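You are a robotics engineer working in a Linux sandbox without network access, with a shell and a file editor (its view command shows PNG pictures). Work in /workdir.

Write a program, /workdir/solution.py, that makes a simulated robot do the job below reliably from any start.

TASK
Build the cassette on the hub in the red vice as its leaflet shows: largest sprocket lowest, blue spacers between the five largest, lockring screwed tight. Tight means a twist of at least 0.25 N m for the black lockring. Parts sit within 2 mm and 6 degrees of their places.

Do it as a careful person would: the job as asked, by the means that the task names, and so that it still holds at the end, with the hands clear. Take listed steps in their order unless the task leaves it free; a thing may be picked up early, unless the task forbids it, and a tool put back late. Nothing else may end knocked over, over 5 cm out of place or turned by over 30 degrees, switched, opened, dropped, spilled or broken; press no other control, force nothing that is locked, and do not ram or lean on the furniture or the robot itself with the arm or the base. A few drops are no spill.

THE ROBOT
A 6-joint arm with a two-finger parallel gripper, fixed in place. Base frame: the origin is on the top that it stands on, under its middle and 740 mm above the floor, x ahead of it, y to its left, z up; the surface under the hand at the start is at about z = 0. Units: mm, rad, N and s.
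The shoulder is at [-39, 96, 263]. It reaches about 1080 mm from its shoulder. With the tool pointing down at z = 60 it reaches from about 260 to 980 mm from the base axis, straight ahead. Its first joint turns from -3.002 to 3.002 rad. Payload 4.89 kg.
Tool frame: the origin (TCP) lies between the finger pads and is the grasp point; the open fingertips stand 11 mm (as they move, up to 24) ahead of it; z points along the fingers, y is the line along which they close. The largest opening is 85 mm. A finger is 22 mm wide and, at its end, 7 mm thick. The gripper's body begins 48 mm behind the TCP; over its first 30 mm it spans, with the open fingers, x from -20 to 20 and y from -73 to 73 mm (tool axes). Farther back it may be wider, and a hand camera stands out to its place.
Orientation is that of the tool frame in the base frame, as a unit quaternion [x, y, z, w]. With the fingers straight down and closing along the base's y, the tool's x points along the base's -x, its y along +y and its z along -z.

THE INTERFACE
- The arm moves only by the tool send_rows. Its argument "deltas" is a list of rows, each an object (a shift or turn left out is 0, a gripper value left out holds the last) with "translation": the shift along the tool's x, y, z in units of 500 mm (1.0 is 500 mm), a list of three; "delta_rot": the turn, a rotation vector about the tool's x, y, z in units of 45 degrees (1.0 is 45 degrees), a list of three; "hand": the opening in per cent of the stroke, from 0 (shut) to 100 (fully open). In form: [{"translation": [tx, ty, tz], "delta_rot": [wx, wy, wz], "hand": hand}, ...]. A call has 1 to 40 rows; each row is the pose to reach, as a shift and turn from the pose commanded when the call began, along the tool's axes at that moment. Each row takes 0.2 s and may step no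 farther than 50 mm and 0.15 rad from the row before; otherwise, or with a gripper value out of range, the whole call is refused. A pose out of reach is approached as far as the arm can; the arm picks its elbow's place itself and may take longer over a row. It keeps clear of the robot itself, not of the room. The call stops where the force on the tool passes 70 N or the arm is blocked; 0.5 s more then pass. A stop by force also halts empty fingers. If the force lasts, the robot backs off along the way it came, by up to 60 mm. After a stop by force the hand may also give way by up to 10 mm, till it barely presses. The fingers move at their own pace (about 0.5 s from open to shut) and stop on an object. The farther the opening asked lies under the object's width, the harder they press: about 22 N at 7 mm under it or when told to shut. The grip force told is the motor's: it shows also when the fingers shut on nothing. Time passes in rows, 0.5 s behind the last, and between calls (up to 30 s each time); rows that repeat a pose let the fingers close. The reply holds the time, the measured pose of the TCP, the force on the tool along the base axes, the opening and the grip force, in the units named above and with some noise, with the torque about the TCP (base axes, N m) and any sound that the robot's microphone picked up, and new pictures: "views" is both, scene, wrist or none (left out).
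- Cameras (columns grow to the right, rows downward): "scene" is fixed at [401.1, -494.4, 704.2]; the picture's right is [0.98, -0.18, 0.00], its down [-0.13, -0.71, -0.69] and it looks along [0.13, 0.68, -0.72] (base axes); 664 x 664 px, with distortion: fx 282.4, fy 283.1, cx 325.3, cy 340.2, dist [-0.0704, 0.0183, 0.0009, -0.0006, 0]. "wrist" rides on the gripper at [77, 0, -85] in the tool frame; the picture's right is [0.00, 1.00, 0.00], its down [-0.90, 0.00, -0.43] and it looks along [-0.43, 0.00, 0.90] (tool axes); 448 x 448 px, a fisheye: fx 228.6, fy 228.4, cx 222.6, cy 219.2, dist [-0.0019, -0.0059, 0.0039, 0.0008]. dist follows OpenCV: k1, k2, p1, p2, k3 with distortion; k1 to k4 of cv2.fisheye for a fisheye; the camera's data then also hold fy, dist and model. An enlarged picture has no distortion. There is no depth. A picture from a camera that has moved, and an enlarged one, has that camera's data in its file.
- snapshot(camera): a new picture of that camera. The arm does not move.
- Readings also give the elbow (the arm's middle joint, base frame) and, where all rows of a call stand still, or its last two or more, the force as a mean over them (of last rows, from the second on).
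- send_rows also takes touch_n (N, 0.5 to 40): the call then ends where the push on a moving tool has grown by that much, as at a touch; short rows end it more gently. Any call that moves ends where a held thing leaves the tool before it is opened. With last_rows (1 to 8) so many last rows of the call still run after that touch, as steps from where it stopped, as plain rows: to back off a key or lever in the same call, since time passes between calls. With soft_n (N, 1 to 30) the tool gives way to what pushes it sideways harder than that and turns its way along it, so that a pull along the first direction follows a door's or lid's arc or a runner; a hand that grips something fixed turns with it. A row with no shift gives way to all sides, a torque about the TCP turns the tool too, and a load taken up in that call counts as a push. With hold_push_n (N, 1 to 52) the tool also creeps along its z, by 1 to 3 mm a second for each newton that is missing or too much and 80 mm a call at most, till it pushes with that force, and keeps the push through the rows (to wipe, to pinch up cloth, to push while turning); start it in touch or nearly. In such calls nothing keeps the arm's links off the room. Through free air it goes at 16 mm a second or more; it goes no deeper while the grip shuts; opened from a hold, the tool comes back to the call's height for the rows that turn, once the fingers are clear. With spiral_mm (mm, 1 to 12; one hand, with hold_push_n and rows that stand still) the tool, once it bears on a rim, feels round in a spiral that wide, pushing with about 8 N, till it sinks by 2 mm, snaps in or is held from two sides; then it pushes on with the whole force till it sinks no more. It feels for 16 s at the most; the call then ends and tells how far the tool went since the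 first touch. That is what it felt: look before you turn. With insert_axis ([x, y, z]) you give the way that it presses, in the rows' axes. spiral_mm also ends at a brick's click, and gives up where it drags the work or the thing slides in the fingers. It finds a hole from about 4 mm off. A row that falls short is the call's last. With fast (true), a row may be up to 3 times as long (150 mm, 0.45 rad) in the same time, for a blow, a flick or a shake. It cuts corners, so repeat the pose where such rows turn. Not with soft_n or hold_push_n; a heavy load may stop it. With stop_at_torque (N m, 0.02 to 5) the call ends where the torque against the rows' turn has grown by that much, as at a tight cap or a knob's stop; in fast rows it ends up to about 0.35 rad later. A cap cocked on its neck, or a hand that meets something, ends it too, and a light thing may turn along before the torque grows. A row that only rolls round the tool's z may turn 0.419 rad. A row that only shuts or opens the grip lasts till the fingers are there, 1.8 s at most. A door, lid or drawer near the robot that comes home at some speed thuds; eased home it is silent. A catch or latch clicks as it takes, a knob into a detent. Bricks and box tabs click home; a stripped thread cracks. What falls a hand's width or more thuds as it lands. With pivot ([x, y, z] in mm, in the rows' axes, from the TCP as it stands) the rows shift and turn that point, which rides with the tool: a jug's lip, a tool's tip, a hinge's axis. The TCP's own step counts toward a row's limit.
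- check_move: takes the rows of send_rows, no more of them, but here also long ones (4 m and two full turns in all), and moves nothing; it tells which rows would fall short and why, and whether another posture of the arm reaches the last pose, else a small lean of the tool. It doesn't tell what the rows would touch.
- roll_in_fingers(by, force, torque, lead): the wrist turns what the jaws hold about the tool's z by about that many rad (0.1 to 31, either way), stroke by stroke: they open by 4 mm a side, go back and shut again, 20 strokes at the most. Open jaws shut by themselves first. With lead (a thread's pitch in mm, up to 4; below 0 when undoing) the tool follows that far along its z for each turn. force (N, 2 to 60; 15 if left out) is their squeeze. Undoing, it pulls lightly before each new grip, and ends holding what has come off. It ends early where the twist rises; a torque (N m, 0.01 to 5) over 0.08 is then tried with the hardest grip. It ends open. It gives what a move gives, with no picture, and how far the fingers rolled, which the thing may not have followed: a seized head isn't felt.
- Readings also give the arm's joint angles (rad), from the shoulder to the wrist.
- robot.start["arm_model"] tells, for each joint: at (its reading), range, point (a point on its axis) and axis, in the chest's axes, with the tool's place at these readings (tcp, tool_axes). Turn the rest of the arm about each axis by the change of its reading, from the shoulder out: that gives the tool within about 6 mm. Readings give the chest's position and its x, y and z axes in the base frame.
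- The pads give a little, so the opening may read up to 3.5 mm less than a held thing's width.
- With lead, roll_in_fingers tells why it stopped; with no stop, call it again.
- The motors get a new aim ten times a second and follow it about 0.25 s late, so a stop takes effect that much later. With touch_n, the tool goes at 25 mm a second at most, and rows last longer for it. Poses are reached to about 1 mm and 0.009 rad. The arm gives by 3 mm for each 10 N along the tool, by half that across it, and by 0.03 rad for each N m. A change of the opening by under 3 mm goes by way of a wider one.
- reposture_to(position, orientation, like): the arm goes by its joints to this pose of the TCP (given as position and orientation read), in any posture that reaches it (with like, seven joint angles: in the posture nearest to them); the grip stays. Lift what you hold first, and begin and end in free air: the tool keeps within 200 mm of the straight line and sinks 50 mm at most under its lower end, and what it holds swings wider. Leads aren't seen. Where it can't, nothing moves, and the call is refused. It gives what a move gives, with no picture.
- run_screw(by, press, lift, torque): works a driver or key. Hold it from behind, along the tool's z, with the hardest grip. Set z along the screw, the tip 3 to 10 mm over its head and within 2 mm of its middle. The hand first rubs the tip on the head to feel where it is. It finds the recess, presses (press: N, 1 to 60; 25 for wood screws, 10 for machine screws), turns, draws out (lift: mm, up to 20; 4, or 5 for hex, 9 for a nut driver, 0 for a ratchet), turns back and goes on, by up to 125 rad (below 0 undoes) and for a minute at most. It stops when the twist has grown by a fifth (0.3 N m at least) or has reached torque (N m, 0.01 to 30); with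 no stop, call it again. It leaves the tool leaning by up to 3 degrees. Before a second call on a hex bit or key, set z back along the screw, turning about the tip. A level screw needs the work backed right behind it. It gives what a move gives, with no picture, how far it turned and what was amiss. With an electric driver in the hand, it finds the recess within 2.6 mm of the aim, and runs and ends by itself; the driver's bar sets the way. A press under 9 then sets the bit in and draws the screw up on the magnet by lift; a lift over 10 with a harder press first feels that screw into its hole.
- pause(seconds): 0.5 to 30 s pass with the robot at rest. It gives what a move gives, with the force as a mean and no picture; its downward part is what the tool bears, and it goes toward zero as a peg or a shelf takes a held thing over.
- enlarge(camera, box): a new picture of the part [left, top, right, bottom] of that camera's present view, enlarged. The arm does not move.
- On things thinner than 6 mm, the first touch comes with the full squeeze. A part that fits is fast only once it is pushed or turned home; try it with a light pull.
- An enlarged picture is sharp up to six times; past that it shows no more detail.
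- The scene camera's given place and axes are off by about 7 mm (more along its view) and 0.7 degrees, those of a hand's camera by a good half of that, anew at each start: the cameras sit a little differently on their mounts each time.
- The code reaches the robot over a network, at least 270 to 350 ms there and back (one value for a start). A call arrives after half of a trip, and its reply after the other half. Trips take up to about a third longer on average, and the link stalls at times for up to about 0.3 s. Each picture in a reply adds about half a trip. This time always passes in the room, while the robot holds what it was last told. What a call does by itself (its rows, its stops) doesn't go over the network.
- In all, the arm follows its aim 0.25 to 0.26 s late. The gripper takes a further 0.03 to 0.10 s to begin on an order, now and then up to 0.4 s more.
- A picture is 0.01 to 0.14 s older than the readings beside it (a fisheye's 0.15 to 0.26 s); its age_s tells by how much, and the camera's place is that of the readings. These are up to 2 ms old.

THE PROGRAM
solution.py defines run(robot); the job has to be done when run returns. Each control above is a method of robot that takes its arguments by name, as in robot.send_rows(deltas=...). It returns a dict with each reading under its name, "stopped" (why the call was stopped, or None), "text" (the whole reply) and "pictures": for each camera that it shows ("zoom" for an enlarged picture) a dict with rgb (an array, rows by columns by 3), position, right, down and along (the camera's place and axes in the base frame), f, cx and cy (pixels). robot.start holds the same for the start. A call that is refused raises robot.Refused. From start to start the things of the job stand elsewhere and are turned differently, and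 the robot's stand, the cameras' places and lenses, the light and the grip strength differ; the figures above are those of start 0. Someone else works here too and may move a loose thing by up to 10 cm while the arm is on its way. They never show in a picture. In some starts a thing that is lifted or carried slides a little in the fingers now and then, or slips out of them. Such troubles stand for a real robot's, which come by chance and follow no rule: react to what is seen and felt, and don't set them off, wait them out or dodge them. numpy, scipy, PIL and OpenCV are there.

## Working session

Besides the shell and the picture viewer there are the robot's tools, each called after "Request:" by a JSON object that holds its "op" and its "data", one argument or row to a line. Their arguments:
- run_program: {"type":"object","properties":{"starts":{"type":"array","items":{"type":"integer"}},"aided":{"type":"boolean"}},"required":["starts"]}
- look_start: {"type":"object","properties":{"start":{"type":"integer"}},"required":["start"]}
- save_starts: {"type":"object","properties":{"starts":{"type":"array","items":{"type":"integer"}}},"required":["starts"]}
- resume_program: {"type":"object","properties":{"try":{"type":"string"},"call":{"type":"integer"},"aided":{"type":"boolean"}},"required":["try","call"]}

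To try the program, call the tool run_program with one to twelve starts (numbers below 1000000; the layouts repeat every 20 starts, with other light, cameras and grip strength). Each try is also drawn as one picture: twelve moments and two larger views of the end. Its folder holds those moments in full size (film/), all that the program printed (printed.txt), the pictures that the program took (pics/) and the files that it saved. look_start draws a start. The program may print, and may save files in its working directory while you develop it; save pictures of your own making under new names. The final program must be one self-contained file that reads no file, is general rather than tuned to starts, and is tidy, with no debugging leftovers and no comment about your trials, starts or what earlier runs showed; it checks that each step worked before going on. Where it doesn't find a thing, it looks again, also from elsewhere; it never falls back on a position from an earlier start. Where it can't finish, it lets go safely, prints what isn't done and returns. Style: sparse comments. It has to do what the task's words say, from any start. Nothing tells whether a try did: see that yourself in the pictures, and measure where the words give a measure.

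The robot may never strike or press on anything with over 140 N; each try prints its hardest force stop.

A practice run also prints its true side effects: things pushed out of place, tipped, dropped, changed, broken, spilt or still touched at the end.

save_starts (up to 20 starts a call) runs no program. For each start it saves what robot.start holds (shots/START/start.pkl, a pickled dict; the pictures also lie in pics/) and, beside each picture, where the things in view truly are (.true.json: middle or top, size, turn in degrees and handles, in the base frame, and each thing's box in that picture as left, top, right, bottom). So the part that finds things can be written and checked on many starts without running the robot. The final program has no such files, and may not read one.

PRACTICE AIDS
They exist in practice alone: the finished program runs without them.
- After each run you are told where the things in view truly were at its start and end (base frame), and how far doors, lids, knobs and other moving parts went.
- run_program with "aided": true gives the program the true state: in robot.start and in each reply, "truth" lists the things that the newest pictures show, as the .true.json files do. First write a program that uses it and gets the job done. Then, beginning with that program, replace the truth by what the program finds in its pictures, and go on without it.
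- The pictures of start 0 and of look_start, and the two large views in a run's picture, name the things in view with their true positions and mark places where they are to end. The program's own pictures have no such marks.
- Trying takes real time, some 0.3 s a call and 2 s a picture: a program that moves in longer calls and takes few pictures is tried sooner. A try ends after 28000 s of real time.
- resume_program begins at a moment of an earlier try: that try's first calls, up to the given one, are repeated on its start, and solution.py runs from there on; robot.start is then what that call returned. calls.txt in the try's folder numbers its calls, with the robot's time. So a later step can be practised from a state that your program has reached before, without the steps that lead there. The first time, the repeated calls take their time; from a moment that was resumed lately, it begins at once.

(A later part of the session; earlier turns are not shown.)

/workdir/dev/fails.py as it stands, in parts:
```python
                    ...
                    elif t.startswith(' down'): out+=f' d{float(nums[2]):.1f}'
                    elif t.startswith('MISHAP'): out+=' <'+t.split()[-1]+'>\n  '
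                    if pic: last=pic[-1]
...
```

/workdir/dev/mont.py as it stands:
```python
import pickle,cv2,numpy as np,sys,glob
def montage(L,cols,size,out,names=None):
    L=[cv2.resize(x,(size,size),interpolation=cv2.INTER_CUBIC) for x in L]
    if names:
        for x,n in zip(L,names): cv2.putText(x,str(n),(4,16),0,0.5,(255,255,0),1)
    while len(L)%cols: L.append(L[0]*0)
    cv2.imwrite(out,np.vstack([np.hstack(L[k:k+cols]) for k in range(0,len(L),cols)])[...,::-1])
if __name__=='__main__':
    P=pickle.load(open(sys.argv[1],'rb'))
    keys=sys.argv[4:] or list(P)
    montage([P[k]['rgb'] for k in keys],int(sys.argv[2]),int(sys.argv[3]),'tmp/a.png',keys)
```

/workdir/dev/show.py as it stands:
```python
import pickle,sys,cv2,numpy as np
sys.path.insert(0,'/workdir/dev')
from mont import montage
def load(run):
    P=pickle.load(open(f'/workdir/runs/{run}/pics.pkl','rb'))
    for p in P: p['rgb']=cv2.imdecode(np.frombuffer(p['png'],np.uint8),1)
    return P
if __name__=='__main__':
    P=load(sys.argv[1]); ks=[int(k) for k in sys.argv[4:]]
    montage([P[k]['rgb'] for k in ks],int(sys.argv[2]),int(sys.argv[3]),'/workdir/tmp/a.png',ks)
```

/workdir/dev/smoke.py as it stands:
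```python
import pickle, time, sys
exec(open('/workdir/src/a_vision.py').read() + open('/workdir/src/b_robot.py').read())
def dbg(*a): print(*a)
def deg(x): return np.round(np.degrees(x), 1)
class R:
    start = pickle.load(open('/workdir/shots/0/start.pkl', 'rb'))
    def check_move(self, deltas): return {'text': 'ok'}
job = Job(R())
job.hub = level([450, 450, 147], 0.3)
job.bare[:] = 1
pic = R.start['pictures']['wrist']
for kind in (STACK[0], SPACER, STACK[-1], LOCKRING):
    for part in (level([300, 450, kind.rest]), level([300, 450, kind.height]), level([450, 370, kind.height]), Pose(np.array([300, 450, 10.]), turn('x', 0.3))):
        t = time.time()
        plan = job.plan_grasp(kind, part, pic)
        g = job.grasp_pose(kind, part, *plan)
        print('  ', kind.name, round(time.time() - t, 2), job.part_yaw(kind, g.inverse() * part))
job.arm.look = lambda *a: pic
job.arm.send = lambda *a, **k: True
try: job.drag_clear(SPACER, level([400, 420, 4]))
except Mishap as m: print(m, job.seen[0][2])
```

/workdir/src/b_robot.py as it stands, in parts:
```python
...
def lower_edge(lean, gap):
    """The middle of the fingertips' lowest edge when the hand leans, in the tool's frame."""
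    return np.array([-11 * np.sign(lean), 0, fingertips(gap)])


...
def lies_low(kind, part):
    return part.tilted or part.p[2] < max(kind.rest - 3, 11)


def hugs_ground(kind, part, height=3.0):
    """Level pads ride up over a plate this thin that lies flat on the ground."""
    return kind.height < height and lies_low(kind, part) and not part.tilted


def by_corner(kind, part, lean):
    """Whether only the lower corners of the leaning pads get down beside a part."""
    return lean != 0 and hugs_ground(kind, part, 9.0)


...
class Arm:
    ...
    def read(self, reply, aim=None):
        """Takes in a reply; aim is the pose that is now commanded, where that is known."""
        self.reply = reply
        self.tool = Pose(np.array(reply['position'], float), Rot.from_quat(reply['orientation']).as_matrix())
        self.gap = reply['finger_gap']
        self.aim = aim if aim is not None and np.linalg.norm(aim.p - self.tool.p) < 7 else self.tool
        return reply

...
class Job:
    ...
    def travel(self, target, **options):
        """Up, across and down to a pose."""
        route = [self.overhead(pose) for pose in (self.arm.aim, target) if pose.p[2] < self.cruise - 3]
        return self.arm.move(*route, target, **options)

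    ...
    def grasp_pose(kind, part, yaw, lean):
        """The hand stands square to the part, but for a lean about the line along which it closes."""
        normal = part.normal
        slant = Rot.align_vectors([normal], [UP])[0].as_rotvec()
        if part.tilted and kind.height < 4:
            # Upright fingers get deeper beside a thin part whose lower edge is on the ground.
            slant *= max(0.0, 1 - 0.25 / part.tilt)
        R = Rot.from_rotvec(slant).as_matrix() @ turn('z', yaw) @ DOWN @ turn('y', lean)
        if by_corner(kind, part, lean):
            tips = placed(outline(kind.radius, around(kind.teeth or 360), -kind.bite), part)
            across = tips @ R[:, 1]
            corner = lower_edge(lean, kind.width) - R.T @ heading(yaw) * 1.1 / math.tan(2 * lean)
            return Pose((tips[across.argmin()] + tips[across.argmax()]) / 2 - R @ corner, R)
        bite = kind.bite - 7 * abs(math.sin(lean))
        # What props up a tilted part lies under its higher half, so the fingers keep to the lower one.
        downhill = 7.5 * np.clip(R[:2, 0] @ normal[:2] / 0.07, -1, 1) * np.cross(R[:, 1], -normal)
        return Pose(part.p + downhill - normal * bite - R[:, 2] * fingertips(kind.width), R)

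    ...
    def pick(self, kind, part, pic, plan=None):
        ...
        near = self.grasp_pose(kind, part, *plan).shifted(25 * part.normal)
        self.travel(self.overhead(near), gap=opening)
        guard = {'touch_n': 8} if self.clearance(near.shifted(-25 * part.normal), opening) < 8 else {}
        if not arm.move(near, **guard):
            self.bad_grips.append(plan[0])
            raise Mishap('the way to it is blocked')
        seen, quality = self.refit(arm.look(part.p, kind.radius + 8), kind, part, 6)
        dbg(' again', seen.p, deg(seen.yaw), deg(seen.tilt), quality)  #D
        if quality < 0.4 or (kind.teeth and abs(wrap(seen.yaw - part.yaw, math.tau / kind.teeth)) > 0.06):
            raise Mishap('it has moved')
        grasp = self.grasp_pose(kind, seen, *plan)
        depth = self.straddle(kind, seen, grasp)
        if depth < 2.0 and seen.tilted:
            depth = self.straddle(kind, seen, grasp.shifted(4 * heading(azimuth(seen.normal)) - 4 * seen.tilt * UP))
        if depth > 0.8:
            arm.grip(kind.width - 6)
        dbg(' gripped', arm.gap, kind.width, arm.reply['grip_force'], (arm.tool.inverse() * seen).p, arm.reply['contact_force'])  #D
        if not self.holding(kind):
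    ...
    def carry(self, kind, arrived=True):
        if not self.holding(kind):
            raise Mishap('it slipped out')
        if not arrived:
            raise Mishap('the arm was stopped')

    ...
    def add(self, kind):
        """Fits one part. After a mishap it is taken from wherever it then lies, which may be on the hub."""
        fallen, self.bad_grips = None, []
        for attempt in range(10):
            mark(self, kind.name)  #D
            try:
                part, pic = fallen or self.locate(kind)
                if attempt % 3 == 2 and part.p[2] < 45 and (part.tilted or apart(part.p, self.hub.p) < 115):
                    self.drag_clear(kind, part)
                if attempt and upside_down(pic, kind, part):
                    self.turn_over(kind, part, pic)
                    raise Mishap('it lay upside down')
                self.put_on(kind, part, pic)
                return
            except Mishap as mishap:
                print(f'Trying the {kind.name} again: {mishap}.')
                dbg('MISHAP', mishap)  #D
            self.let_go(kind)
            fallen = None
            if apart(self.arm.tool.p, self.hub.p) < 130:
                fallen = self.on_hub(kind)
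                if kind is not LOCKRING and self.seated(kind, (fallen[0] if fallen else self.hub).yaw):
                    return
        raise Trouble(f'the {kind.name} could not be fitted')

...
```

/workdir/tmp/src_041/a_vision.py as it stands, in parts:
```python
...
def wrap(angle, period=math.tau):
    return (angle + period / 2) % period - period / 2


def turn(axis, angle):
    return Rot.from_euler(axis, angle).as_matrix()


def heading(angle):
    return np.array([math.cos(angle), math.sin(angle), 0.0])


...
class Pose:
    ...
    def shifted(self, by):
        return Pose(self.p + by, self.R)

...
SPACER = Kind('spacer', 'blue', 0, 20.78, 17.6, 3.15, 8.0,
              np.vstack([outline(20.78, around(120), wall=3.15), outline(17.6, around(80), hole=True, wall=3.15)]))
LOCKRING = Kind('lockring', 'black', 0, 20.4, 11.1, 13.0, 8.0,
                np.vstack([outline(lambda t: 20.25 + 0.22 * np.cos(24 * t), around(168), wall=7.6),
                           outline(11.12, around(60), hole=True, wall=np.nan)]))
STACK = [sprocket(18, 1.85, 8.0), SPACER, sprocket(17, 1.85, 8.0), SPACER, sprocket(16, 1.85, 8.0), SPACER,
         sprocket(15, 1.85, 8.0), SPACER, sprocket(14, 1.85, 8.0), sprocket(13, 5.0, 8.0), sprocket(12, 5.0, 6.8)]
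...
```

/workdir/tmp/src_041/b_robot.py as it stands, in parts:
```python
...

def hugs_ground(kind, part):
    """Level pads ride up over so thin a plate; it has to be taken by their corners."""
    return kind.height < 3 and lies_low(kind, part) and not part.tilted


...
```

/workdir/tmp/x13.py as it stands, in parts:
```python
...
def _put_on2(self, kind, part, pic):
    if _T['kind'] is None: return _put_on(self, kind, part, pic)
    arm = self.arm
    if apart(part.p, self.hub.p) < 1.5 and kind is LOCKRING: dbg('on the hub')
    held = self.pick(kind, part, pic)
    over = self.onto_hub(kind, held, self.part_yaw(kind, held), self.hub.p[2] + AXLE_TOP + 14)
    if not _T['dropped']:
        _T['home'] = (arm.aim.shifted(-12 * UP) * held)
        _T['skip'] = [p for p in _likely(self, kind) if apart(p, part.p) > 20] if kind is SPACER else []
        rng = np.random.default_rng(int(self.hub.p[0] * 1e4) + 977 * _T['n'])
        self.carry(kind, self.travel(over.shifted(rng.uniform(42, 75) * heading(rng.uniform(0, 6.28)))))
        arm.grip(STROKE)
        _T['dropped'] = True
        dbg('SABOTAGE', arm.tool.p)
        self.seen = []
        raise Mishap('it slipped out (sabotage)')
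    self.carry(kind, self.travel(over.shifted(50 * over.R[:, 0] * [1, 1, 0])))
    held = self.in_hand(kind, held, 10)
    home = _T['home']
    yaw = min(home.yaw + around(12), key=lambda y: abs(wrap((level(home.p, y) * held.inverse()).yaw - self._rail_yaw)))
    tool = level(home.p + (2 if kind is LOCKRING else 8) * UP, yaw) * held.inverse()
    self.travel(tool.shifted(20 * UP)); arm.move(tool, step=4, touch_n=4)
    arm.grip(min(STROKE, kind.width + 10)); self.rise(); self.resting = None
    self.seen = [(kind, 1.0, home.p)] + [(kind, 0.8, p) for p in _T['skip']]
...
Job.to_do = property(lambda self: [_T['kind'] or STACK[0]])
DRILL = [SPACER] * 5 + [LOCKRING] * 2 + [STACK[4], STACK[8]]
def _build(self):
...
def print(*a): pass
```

```bash
cd /workdir && for d in runs/047_*; do echo $d; grep RESULT $d/log.txt | sed 's/RESULT //; s/ \[pic.*//' | tr '\n' ';' | cut -c1-700; echo; done; python3 - <<'E'
s=open('dev/fails.py').read()
s=s.replace("""                    elif t.startswith('MISHAP')""","""                    elif t.startswith(' drag'): out+=' DRAG '+' '.join(f'{float(x):.1f}' for x in re.findall(r'-?\\d+\\.\\d*',t.replace('float64','')))
                    elif t.startswith('  hooked'): out+=f' h({float(nums[0]):.0f},{float(nums[1]):.0f},{float(nums[2]):.1f})'
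                    elif t.startswith('MISHAP')""")
open('dev/fails.py','w').write(s)
E
python3 dev/fails.py 047 3
```

```text
runs/047_start4003
sp 3 190 OK;sp 1 94 OK;sp 1 91 OK;sp 1 92 OK;sp 1 96 OK;lo 1 246 FAILED the lockring was not found;16 3 299 OK;14 2 192 OK;

runs/047_start4005
sp 1 106 OK;sp 10 470 FAILED the spacer could not be fitted;lo 4 518 OK;lo 2 244 OK;16 2 298 OK;14 6 459 OK;

runs/047_start4007
sp 1 105 OK;sp 1 90 OK;sp 3 198 OK;sp 1 88 OK;sp 1 98 OK;lo 1 174 OK;lo 2 228 OK;16 3 245 OK;14 10 638 FAILED the 14-tooth sprocket could not be fitted;

runs/047_start4010
sp 1 107 OK;sp 1 95 OK;sp 1 108 OK;sp 10 468 FAILED the spacer could not be fitted;lo 3 361 OK;lo 4 374 OK;16 1 122 OK;14 4 303 OK;

runs/047_start4014
sp 3 200 OK;sp 3 188 OK;sp 1 101 OK;sp 1 95 OK;sp 10 513 FAILED the spacer could not be fitted;lo 1 189 OK;lo 2 223 OK;16 2 196 OK;14 6 423 OK;

runs/047_start4016
sp 10 469 FAILED the spacer could not be fitted;lo 1 148 FAILED the lockring is out of reach;16 1 138 OK;14 3 202 OK;

runs/047_start4019
sp 6 378 OK;sp 3 176 OK;sp 1 93 OK;sp 3 180 OK;sp 1 104 OK;lo 1 317 FAILED the lockring was not found;16 6 301 OK;14 1 113 OK;

runs/047_start4032
sp 1 115 OK;sp 10 411 FAILED the spacer could not be fitted;lo 1 184 OK;lo 1 187 OK;16 3 207 OK;14 3 320 FAILED the 14-tooth sprocket was not found;

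## start4003 HUB [598.91 308.31 148.22] -0.2 white [  RESULT sp 3 190 OK
   <(sabotage)>
   @545,337,10 t17 p32 y1 L-0.35 c7 d-1.7 <it>
   @545,335,10 t17 p38 DRAG 105.0 0.9 4.7 6.0 40.1 h(1,-0,-0.1) h(-5,21,-0.1) h(-10,43,-0.2) h(-17,66,-0.2) <things>
   @522,419,4 t1 p40 y90 L0 c25 d-3.2
## start4003 HUB [598.91 308.31 148.22] -0.2 white [  RESULT lo 1 246 FAILED the lockring was not found
   <(sabotage)>
  
## start4003 HUB [598.91 308.31 148.22] -0.2 white [  RESULT 16 3 299 OK
   <(sabotage)>
   @553,419,3 t0 p133 y-266 L0.35 c5 d-3.9 @633,108,4 t0 p135 d-2.0 <out>
   @672,136,3 t0 p142 y-86 L1.0 c3 d-2.0 @591,132,4 t0 p144 d-2.7 <down>
   @594,108,3 t0 p146 y50 L1.0 c6 d-2.0
## start4005 HUB [549.88 257.9  148.11] -0.0 white [- RESULT sp 10 470 FAILED the spacer could not be fitted
   <(sabotage)>
   @595,293,10 t12 p45 y32 L0.55 c-1 d-1.9 <it>
   @594,293,9 t11 p51 DRAG 25.0 1.0 1.1 1.3 40.1 h(-0,1,0.7) <things>
   @595,295,9 t12 p57 y366 L0.55 c1 d-1.8 <it>
   @594,297,9 t9 p63 y398 L0.55 c-1 d-2.4 <it>
   @593,297,10 t9 p69 DRAG 25.0 1.0 1.1 2.1 40.1 h(1,0,0.1) <things>
   @595,296,9 t11 p75 y369 L0.55 c1 d-2.2 <it>
   @594,297,10 t9 p81 y397 L0.55 c-1 d-2.6 <it>
   @593,297,9 t10 p87 DRAG 75.0 1.0 0.9 1.2 40.1 h(1,0,9.7) h(5,23,-0.2) h(13,44,-0.1) h(18,66,-0.3) <things>
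   @593,297,9 t8 p94 y67 L0.35 c-9 d-17.1 d-16.5 <it>
  
## start4005 HUB [549.88 257.9  148.11] -0.0 white [- RESULT lo 4 518 OK
   <(sabotage)>
   @481,274,16 t33 p113 y1 L-0.55 c-15 <blocked>
   @481,274,16 t33 p117 DRAG 65.0 0.8 13.0 15.8 40.1 h(-0,1,11.9) h(10,21,9.9) h(19,40,9.1) h(29,62,8.6) <things>
   @518,353,9 t5 p122 y327 L0 c3 d-0.5 @563,0,9 t2 p124 d0.3 <down>
   @560,-13,16 t1 p126 y330 L0 c48 d-0.2
## start4005 HUB [549.88 257.9  148.11] -0.0 white [- RESULT 14 6 459 OK
   <(sabotage)>
   @500,189,4 t0 p196 y54 L-0.35 c8 d-10.2 <it>
   @500,189,3 t0 p202 DRAG 285.0 0.9 19.9 24.0 22.9 h(-1,-2,-0.2) h(5,-23,1.1) h(10,-45,1.1) h(17,-67,-0.3) <things>
   @507,160,4 t0 p209 y-50 L1.0 c8 d-3.1 @563,-2,3 t0 p211 d-3.5 <out>
   @560,-0,4 t0 p218 y-15 L1.0 c8 d-2.7 @562,-0,3 t0 p220 d-2.4 <out>
   @595,-8,3 t0 p227 y-7 L1.0 c8 d-2.1 @562,0,4 t0 p229 d-1.7 <down>
   @568,-22,4 t0 p231 y-53 L1.0 c8 d-2.8
## start4007 HUB [600.18 307.92 147.86] 0.4 white [ 0 RESULT sp 3 198 OK
   <(sabotage)>
   @547,374,5 t1 p58 y350 L0 c3 d-3.3 <it>
   @548,377,4 t3 p64 DRAG 35.0 1.0 5.6 7.9 40.1 h(0,0,-0.1) h(19,13,-0.2) h(37,26,-0.1) h(56,39,-0.1) <things>
   @617,430,4 t3 p70 y120 L0 c16 d-4.0
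## start4007 HUB [600.18 307.92 147.86] 0.4 white [ 0 RESULT 16 3 245 OK
   <(sabotage)>
   @498,385,3 t0 p145 y-208 L0.35 c5 d-3.7 <it>
   @498,383,3 t0 p151 y-253 L-0.35 c5 d-9.3 <it>
   @497,383,3 t0 p157 y39 L-0.35 c5 d-3.6
## start4007 HUB [600.18 307.92 147.86] 0.4 white [ 0 RESULT 14 10 638 FAILED the 14-tooth sprocket could not be f
   <(sabotage)>
   @664,324,9 t12 p174 y165 L-0.35 c6 d-1.7 <it>
   @665,323,9 t12 p180 DRAG 75.0 0.9 13.5 14.4 40.1 h(-1,-2,-0.2) h(6,20,-0.2) h(11,43,-0.3) h(18,63,1.4) <things>
   @680,391,3 t0 p182 y82 L0.35 c15 d-4.3 @497,50,3 t0 p184 d-2.1 <down>
   @503,92,3 t0 p191 y380 L1.0 c8 d-2.3 @497,38,3 t0 p193 d-2.4 <out>
   @503,19,3 t0 p200 y384 L1.0 c8 d-2.4 <it>
   @502,21,3 t0 p202 y308 L1.0 c8 d-2.5 @486,40,3 t0 p204 d-2.4 <it>
   @490,42,3 t0 p206 y413 L0.85 c13 d-2.9 <moved>
   @480,58,3 t0 p214 y321 L1.0 c8 d-2.4 @499,48,3 t0 p216 d-2.9 <down>
   @502,25,3 t0 p218 y-110 L1.0 c8 d-3.2 <out>
  
## start4010 HUB [648.98 258.23 148.06] 0.1 white [0. RESULT sp 10 468 FAILED the spacer could not be fitted
   <(sabotage)>
   @610,306,15 t16 p76 y319 L-0.2 c-5 d-6.3 d-7.7 <it>
   @610,306,15 t16 p82 DRAG 55.0 0.9 -0.7 1.9 40.1 h(-1,1,16.9) h(12,19,-0.4) h(25,37,-0.2) h(38,55,-0.3) <things>
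   @611,305,15 t18 p89 y296 L-0.2 c-5 <moved>
   @611,305,15 t18 p95 y296 L-0.2 c-6 <moved>
   @611,305,15 t18 p101 DRAG 115.0 0.9 3.1 5.7 40.1 h(0,1,12.5) h(-10,21,-0.2) h(-19,41,-0.3) h(-29,61,-0.3) <things>
   @611,305,15 t18 p108 y57 L0.35 c-16 <blocked>
   @611,305,15 t18 p113 y286 L-0.2 c-7 <moved>
   @611,305,15 t18 p119 DRAG 115.0 0.9 3.3 5.9 40.1 h(-1,1,11.4) h(-10,21,-0.3) h(-20,41,-0.2) h(-29,62,-0.1) <things>
   @612,305,15 t18 p126 y296 L-0.2 c-5 <moved>
  
## start4010 HUB [648.98 258.23 148.06] 0.1 white [0. RESULT lo 3 361 OK
   <(sabotage)>
   @645,190,16 t1 p145 y80 L-0.35 c12 d-0.3 <out>
   @644,188,16 t1 p155 DRAG 265.0 0.9 14.5 18.0 40.1 h(-0,-0,5.1) h(-2,-22,5.3) h(-3,-45,5.3) h(-5,-67,5.4) <things>
   @635,100,16 t2 p157 y350 L0 c28 d0.4
## start4010 HUB [648.98 258.23 148.06] 0.1 white [0. RESULT lo 4 374 OK
   <(sabotage)>
   @736,217,10 t4 p176 DRAG 225.0 0.9 18.0 24.2 40.1 h(-1,-0,5.3) h(-17,-17,5.5) <things>
   @704,188,10 t4 p181 y96 L-0.35 c15 d0.4 @659,12,9 t2 p183 d0.1 <down>
   @661,-9,16 t2 p185 y0 L0 c48 d0.3
## start4010 HUB [648.98 258.23 148.06] 0.1 white [0. RESULT 14 4 303 OK
   <(sabotage)>
   @689,203,9 t12 p219 y105 L-0.35 c13 d-1.3 <it>
   @692,204,10 t13 p225 DRAG 285.0 0.9 14.4 15.6 40.1 h(-0,-0,-0.5) h(6,-21,-0.3) h(12,-44,1.1) h(17,-65,1.2) <things>
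   @704,155,3 t0 p232 y355 L0.7 c18 d-3.2 @659,13,4 t0 p234 d-2.2 <down>
   @661,-10,3 t0 p236 y18 L1.0 c8 d-2.5
## start4014 HUB [599.87 257.87 148.08] 0.0 white [-0 RESULT sp 3 200 OK
   <(sabotage)>
   @539,254,10 t10 p32 y355 L-0.35 c10 d-2.1 <out>
   @594,163,4 t0 p42 DRAG 235.0 1.0 18.8 20.9 22.9 h(-0,1,-0.3) h(-13,-19,-0.2) h(-25,-37,-0.1) h(-38,-55,-0.2) <things>
   @549,92,4 t0 p44 y0 L0 c37 d-3.3
## start4014 HUB [599.87 257.87 148.08] 0.0 white [-0 RESULT sp 3 188 OK
   <(sabotage)>
   @526,300,5 t1 p57 y10 L-0.2 c7 d-3.7 <out>
   @526,304,4 t1 p67 DRAG 65.0 0.9 9.2 12.7 22.9 h(-1,-0,-0.4) h(10,20,-0.3) h(19,41,-0.2) h(28,61,-0.3) <things>
   @565,379,4 t0 p69 y60 L0 c17 d-3.3
## start4014 HUB [599.87 257.87 148.08] 0.0 white [-0 RESULT sp 10 513 FAILED the spacer could not be fitted
   <(sabotage)>
   @557,229,11 t10 p108 y26 L-0.35 c-4 d-1.6 <out>
   @558,223,10 t10 p118 DRAG 255.0 0.9 6.0 6.8 40.1 h(-0,0,4.5) h(-6,-22,-0.3) h(-12,-44,-0.3) h(-18,-66,-0.3) <things>
   @558,223,9 t10 p125 y34 L-0.35 c-2 d-2.2 <it>
   @561,221,9 t11 p131 y61 L-0.35 c-2 d-2.3 <it>
   @559,223,10 t11 p137 DRAG 255.0 0.9 5.5 6.4 40.1 h(0,0,4.7) h(-6,-21,-0.2) h(-11,-44,-0.3) h(-18,-66,-0.3) <things>
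   @559,223,10 t11 p144 y58 L-0.35 c-3 d-2.2 <it>
   @557,226,10 t10 p150 y31 L-0.35 c-2 d-1.6 <it>
   @559,224,10 t11 p156 DRAG 255.0 0.9 4.8 5.6 40.1 h(-1,-0,5.0) h(-5,-22,-0.3) h(-11,-44,0.0) h(-18,-66,-0.2) <things>
   @558,225,10 t10 p163 y2 L-0.35 c-4 d-2.3 <it>
  
## start4014 HUB [599.87 257.87 148.08] 0.0 white [-0 RESULT 14 6 423 OK
   <(sabotage)>
   @585,198,8 t8 p236 y91 L-0.35 c8 d-2.7 <it>
   @585,199,7 t8 p242 DRAG 265.0 0.9 11.0 13.6 40.1 h(0,-0,-0.3) h(-1,-24,1.0) h(-4,-44,1.3) h(-6,-68,1.2) <things>
   @584,149,3 t0 p249 y236 L1.0 c8 d-2.0 @596,0,3 t0 p251 d-2.7 <out>
   @631,-3,3 t0 p258 y1 L1.0 c8 d-2.1 <it>
   @630,-7,3 t0 p260 y335 L1.0 c8 d-2.2 @590,-0,3 t0 p262 d-2.4 <down>
   @586,-22,4 t0 p264 y233 L1.0 c8 d-2.8
## start4016 HUB [276.58 641.8  148.06] 45.2 white [  RESULT sp 10 469 FAILED the spacer could not be fitted
   <(sabotage)>
   @287,697,10 t12 p32 y428 L0.55 c1 d-8.3 d-7.9 <it>
   @287,697,9 t12 p38 DRAG 135.0 0.9 -0.7 0.1 40.1 h(-1,-2,6.7) <things>
   @287,697,9 t12 p44 y428 L0.55 c1 d-8.3 d-8.0 <it>
   @286,697,9 t12 p50 y428 L0.55 c0 d-7.7 d-8.5 <it>
   @287,697,9 t11 p56 DRAG 135.0 0.9 -0.9 -0.1 40.1 h(-1,-1,8.8) h(-17,15,-0.4) <things>
   @287,697,9 t12 p67 y398 L0.35 c-4 d-2.9 <it>
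   @285,700,9 t12 p73 y97 L0.55 c-6 d-9.5 d-4.0 <it>
   @285,700,9 t12 p79 DRAG 95.0 1.0 2.1 2.9 40.1 h(-0,-0,0.2) <things>
   @281,700,9 t12 p85 y99 L0.55 c-6 d-2.0 <it>
  
## start4016 HUB [276.58 641.8  148.06] 45.2 white [  RESULT lo 1 148 FAILED the lockring is out of reach
   <(sabotage)>
   @580,907,14 t2 p104
## start4016 HUB [276.58 641.8  148.06] 45.2 white [  RESULT 14 3 202 OK
   <(sabotage)>
   @359,617,4 t0 p136 y139 L-0.35 c8 d-9.2 <it>
   @359,617,3 t0 p142 DRAG 315.0 0.9 16.6 17.7 40.1 h(-1,0,-0.1) h(15,-16,-0.3) h(31,-32,-0.2) h(47,-48,-0.1) <things>
   @421,556,3 t0 p144 y-92 L0.85 c13 d-3.2
## start4019 HUB [276.82 641.9  147.91] 45.3 white [  RESULT sp 6 378 OK
   <(sabotage)>
   @184,605,18 t1 p32 y141 L0.35 c10 d-0.3 <out>
   @252,556,11 t44 p42 DRAG 5.0 0.9 19.1 27.4 40.1 h(0,1,11.8) h(22,2,-0.2) h(45,5,-0.1) h(68,6,-0.3) <things>
   @253,556,11 t45 p53 y34 L0.2 c13 <moved>
   @253,556,11 t44 p59 y33 L0.2 c13 <moved>
   @255,557,12 t24 p65 DRAG 5.0 0.9 19.1 23.2 40.1 h(1,0,3.2) h(23,2,2.7) h(45,3,-0.3) h(68,5,0.0) <things>
   @266,561,4 t0 p76 y40 L0 c2 d-4.1
## start4019 HUB [276.82 641.9  147.91] 45.3 white [  RESULT sp 3 176 OK
   <(sabotage)>
   @314,572,4 t0 p89 y130 L-0.35 c12 d-3.9 <out>
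   @313,571,4 t0 p99 DRAG 285.0 1.0 18.9 21.0 22.9 h(-0,-0,-0.2) h(6,-21,-0.2) h(11,-44,-0.3) h(17,-65,0.0) <things>
   @339,490,4 t0 p101 y50 L0 c36 d-3.9
## start4019 HUB [276.82 641.9  147.91] 45.3 white [  RESULT sp 3 180 OK
   <(sabotage)>
   @341,607,4 t1 p127 y150 L-0.35 c7 d-3.6 <out>
   @338,605,4 t1 p137 DRAG 305.0 1.0 17.2 21.3 40.1 h(-0,-0,-0.2) h(13,-19,0.0) h(26,-39,-0.2) h(39,-55,-0.1) <things>
   @387,537,4 t0 p139 y0 L0 c36 d-3.6
## start4019 HUB [276.82 641.9  147.91] 45.3 white [  RESULT lo 1 317 FAILED the lockring was not found
   <(sabotage)>
  
## start4019 HUB [276.82 641.9  147.91] 45.3 white [  RESULT 16 6 301 OK
   <(sabotage)>
   @378,779,11 t14 p205 y154 L0 c17 d2.2 <fingers>
   @377,778,11 t14 p208 DRAG 165.0 0.9 18.6 41.2 22.9 h(-0,-2,2.2) h(-21,5,1.5) h(-44,12,1.6) h(-65,18,1.5) <things>
   @319,794,3 t0 p210 y-2 L0.35 c25 <moved>
   @246,782,3 t0 p217 y-19 L1.0 c5 <blocked>
   @246,781,2 t0 p218 y-19 L1.0 c4 <blocked>
   @246,781,3 t0 p219 y71 L0.35 c5 d-4.0
## start4032 HUB [276.21 641.81 148.04] 45.0 white [  RESULT sp 10 411 FAILED the spacer could not be fitted
   <(sabotage)>
   @287,698,9 t12 p45 y429 L0.55 c1 d-3.0 <it>
   @286,698,9 t11 p51 DRAG 85.0 1.0 2.2 3.0 40.1 h(0,-1,-0.3) <things>
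   @285,698,8 t12 p57 y432 L0.55 c-0 d-2.0 <it>
   @284,698,9 t12 p63 y403 L0.55 c-1 d-1.6 <it>
   @280,700,9 t14 p69 DRAG 85.0 1.0 1.8 2.6 40.1 h(1,-1,1.6) <things>
   @281,700,8 t12 p75 y97 L0.55 c-5 d-2.7 <it>
   @281,700,10 t12 p81 y95 L0.55 c-5 d-3.0 <it>
   @281,701,9 t12 p87 DRAG 85.0 1.0 1.6 2.4 40.1 h(1,0,0.1) <things>
   @281,699,8 t12 p93 y427 L0.55 c0 d-2.4 <it>
  
## start4032 HUB [276.21 641.81 148.04] 45.0 white [  RESULT 16 3 207 OK
   <(sabotage)>
   @148,683,7 t7 p141 y81 L0.2 c6 d-1.9 <it>
   @151,683,7 t7 p143 DRAG 35.0 0.9 19.3 19.8 22.9 h(-0,-0,-0.4) h(18,13,-0.5) h(36,26,-0.4) h(56,39,-0.5) <things>
   @222,728,3 t0 p149 y106 L0.7 c4 d-3.2
## start4032 HUB [276.21 641.81 148.04] 45.0 white [  RESULT 14 3 320 FAILED the 14-tooth sprocket was not found
   <(sabotage)>
   @221,626,21 t20 p166 y24 L-0.2 c-8 d-27.1 d-28.4 <it>
   @221,627,20 t20 p172 DRAG 115.0 0.8 1.9 5.2 40.1 h(1,-1,16.0) h(-9,20,12.7) h(-18,40,7.4) h(-28,61,-0.2) <things>
  
```

```bash
cd /workdir && python3 - <<'E'
import sys; sys.path.insert(0,'dev')
from show import load; from mont import montage
ims=[];lab=[]
for r,ks in (('4005',(45,46)),('4010',(76,77)),('4014',(125,126)),('4016',(32,33)),('4032',(45,46)),('4019',(42,54))):
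    P=load('047_start'+r)
    for k in ks: ims.append(P[k]['rgb']); lab.append(f'{r} {k}')
montage(ims,4,320,'tmp/a.png',lab)
E
grep -A7 "pic 45\]" runs/047_start4005/log.txt | cut -c1-170; grep -A7 "pic 125\]" runs/047_start4014/log.txt | cut -c1-170;  grep -A7 "pic 45\]" runs/047_start4032/log.txt | cut -c1-170
```

```text
seen [('sp', [(595, 289)])] [pic 45]
 inspect spacer [595.32 292.57   9.76] -0.8 12.0 0.89
 plan 32.4 0.55 rails None merit -64.41 clear -0.91 [pic 46]
 again [595.66 292.28   8.88] 3.0 13.7 0.74
   stopped: stopped in row 5: the force on the tool changed by as much a [610.9 302.   24.1] [-0.5, -0.6, 1.0]
 down [ 1.01  0.12 -1.91] False
 gripped 34.5 41.56 1.4 [ 7.56 -0.16 24.25] [-0.8, -0.6, 3.7]
MISHAP the fingers did not get hold of it [pic 47]
seen [('sp', [(557, 222)])] [pic 125]
 inspect spacer [558.45 222.6    9.08] -10.3 10.1 0.88
 plan 34.0 -0.35 rails None merit -60.59 clear -1.52 [pic 126]
 again [558.35 222.26   8.14] -12.1 12.6 0.7
   stopped: stopped in row 6: the force on the tool changed by as much a [545.9 213.8  24. ] [-0.4, -0.1, 0.6]
 down [ 0.52 -0.34 -2.25] False
   stopped: stopped in row 3: the held thing left the tool; the commande [545.7 213.7  25.4] [-0.1, 0.0, 0.5]
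 gripped 35.6 41.56 0.1 [-8.43 -0.03 21.45] [-0.1, 0.0, 0.5]
seen [('sp', [(289, 695)])] [pic 45]
 inspect spacer [286.64 698.08   8.89] 2.2 12.1 0.97
 plan 428.7 0.55 rails None merit -63.48 clear 1.45 [pic 46]
 again [286.61 698.04   8.4 ] 2.6 13.2 0.81
   stopped: stopped in row 5: the force on the tool changed by as much a [294.3 715.8  24.2] [-0.1, 0.9, 1.3]
 down [ 0.26 -0.55 -2.98] False
 gripped 35.2 41.56 0.2 [ 7.88  0.69 24.48] [-0.6, 1.1, 1.3]
MISHAP the fingers did not get hold of it [pic 47]
```

View /workdir/tmp/a.png

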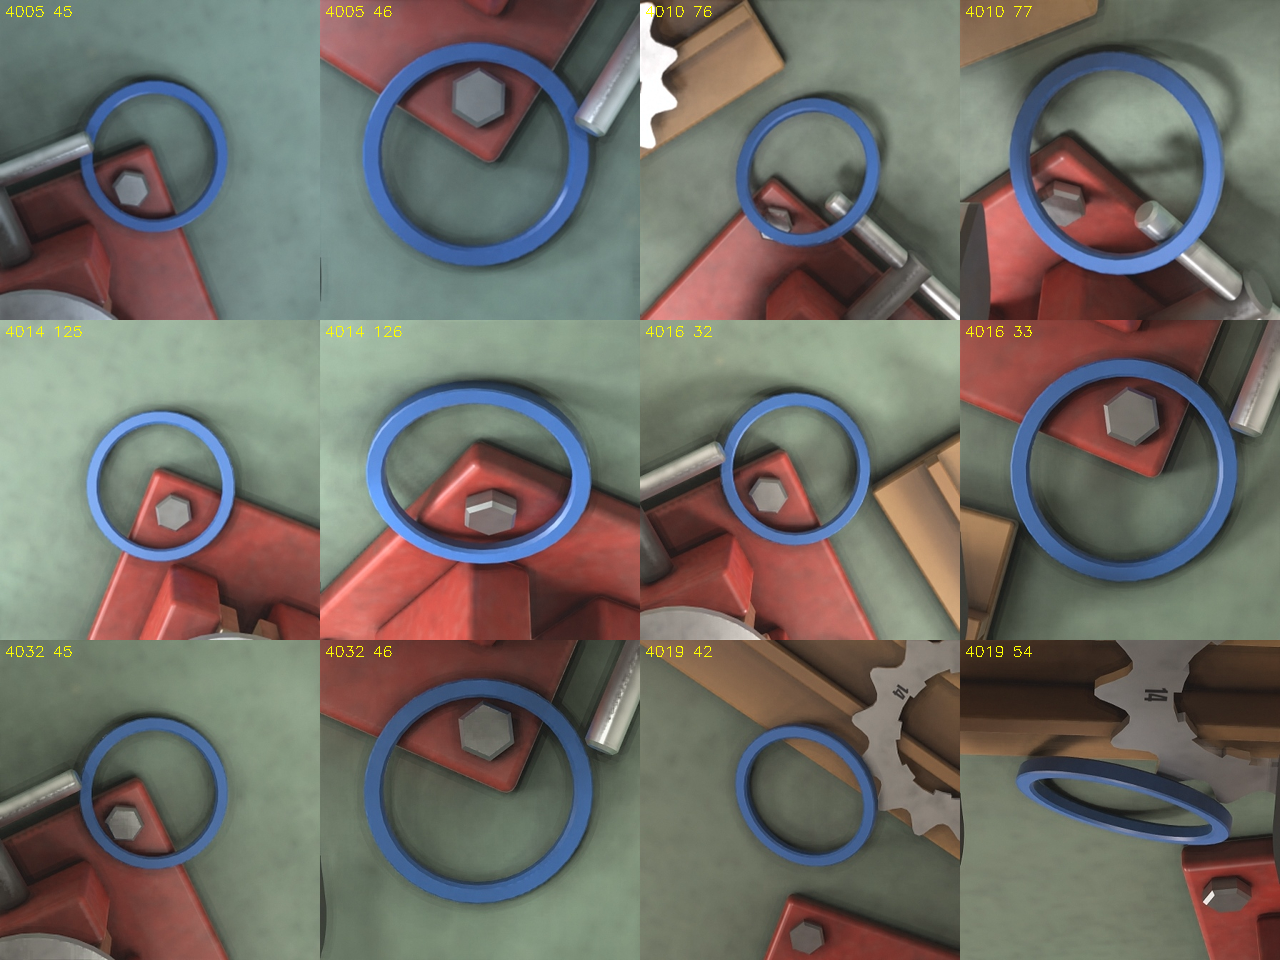

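```bash
cd /workdir && python3 - <<'E'
s=open('src/b_robot.py').read()
def rep(old,new):
    global s
    assert s.count(old)==1, old
    s=s.replace(old,new)
rep('''def hugs_ground(kind, part, height=3.0):
    """Level pads ride up over a plate this thin that lies flat on the ground."""
    return kind.height < height and lies_low(kind, part) and not part.tilted
''','''def hugs_ground(kind, part):
    """Level pads ride up over so thin a plate when it lies flat on the ground."""
    return kind.height < 3 and lies_low(kind, part) and not part.tilted
''')
rep('''    return lean != 0 and hugs_ground(kind, part, 9.0)
''','''    return kind.height < 9 and lies_low(kind, part) and abs(lean) > (0.3 if part.tilted else 0.0)
''')
rep('''            corner = lower_edge(lean, kind.width) - R.T @ heading(yaw) * 1.1 / math.tan(2 * lean)
''','''            depth = 4.0 if part.tilted else 1.1
            corner = lower_edge(lean, kind.width) - R.T @ heading(yaw) * depth / math.tan(2 * lean)
''')
rep('''        if quality < 0.4 or (kind.teeth and abs(wrap(seen.yaw - part.yaw, math.tau / kind.teeth)) > 0.06):
''','''        if quality < 0.4 and part.tilted:
            seen = part  # from here a leaning part may show more wall than face
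        elif quality < 0.4 or (kind.teeth and abs(wrap(seen.yaw - part.yaw, math.tau / kind.teeth)) > 0.06):
''')
rep("for attempt in range(10):","for attempt in range(14):")
open('src/b_robot.py','w').write(s)
s=open('tmp/x13.py').read()
rep("""        self.carry(kind, self.travel(over.shifted(rng.uniform(42, 75) * heading(rng.uniform(0, 6.28)))))
""","""        off = rng.uniform(42, 75) * heading(rng.uniform(0, 6.28))
        if kind is SPACER and rng.random() < 0.5: off = self.hub.R @ np.array([rng.choice([-1, 1]) * 38, rng.choice([-1, 1]) * 31, 0.0])
        self.carry(kind, self.travel(over.shifted(off)))
""")
rep("DRILL = [SPACER] * 5 + [LOCKRING] * 2 + [STACK[4], STACK[8]]","DRILL = [SPACER] * 7 + [STACK[4], STACK[8], STACK[9], LOCKRING]")
open('tmp/x13.py','w').write(s)
E
./build.sh debug tmp/x13.py; cat >> dev/smoke.py <<'E'
part = Pose(np.array([500, 480, 9.]), turn('y', 0.21))
for lean in (0, 0.2, 0.35, -0.35, 0.55):
    g = job.grasp_pose(SPACER, part, 0.0, lean)
    print(lean, 'axis', g.R[:, 2].round(2), 'edge', (g.p + g.R @ lower_edge(lean, SPACER.width) - part.p).round(1))
E
python3 dev/smoke.py | tail -5
```

```text
0 axis [ 0.  0. -1.] edge [ 5.7  0.  -9.4]
0.2 axis [-0.2   0.   -0.98] edge [ 16.7   0.  -10.2]
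0.35 axis [-0.34  0.   -0.94] edge [ 3.1  0.  -7.8]
-0.35 axis [ 0.34  0.   -0.94] edge [-6.4  0.  -7.8]
0.55 axis [-0.52  0.   -0.85] edge [ 0.4  0.  -7.8]
```

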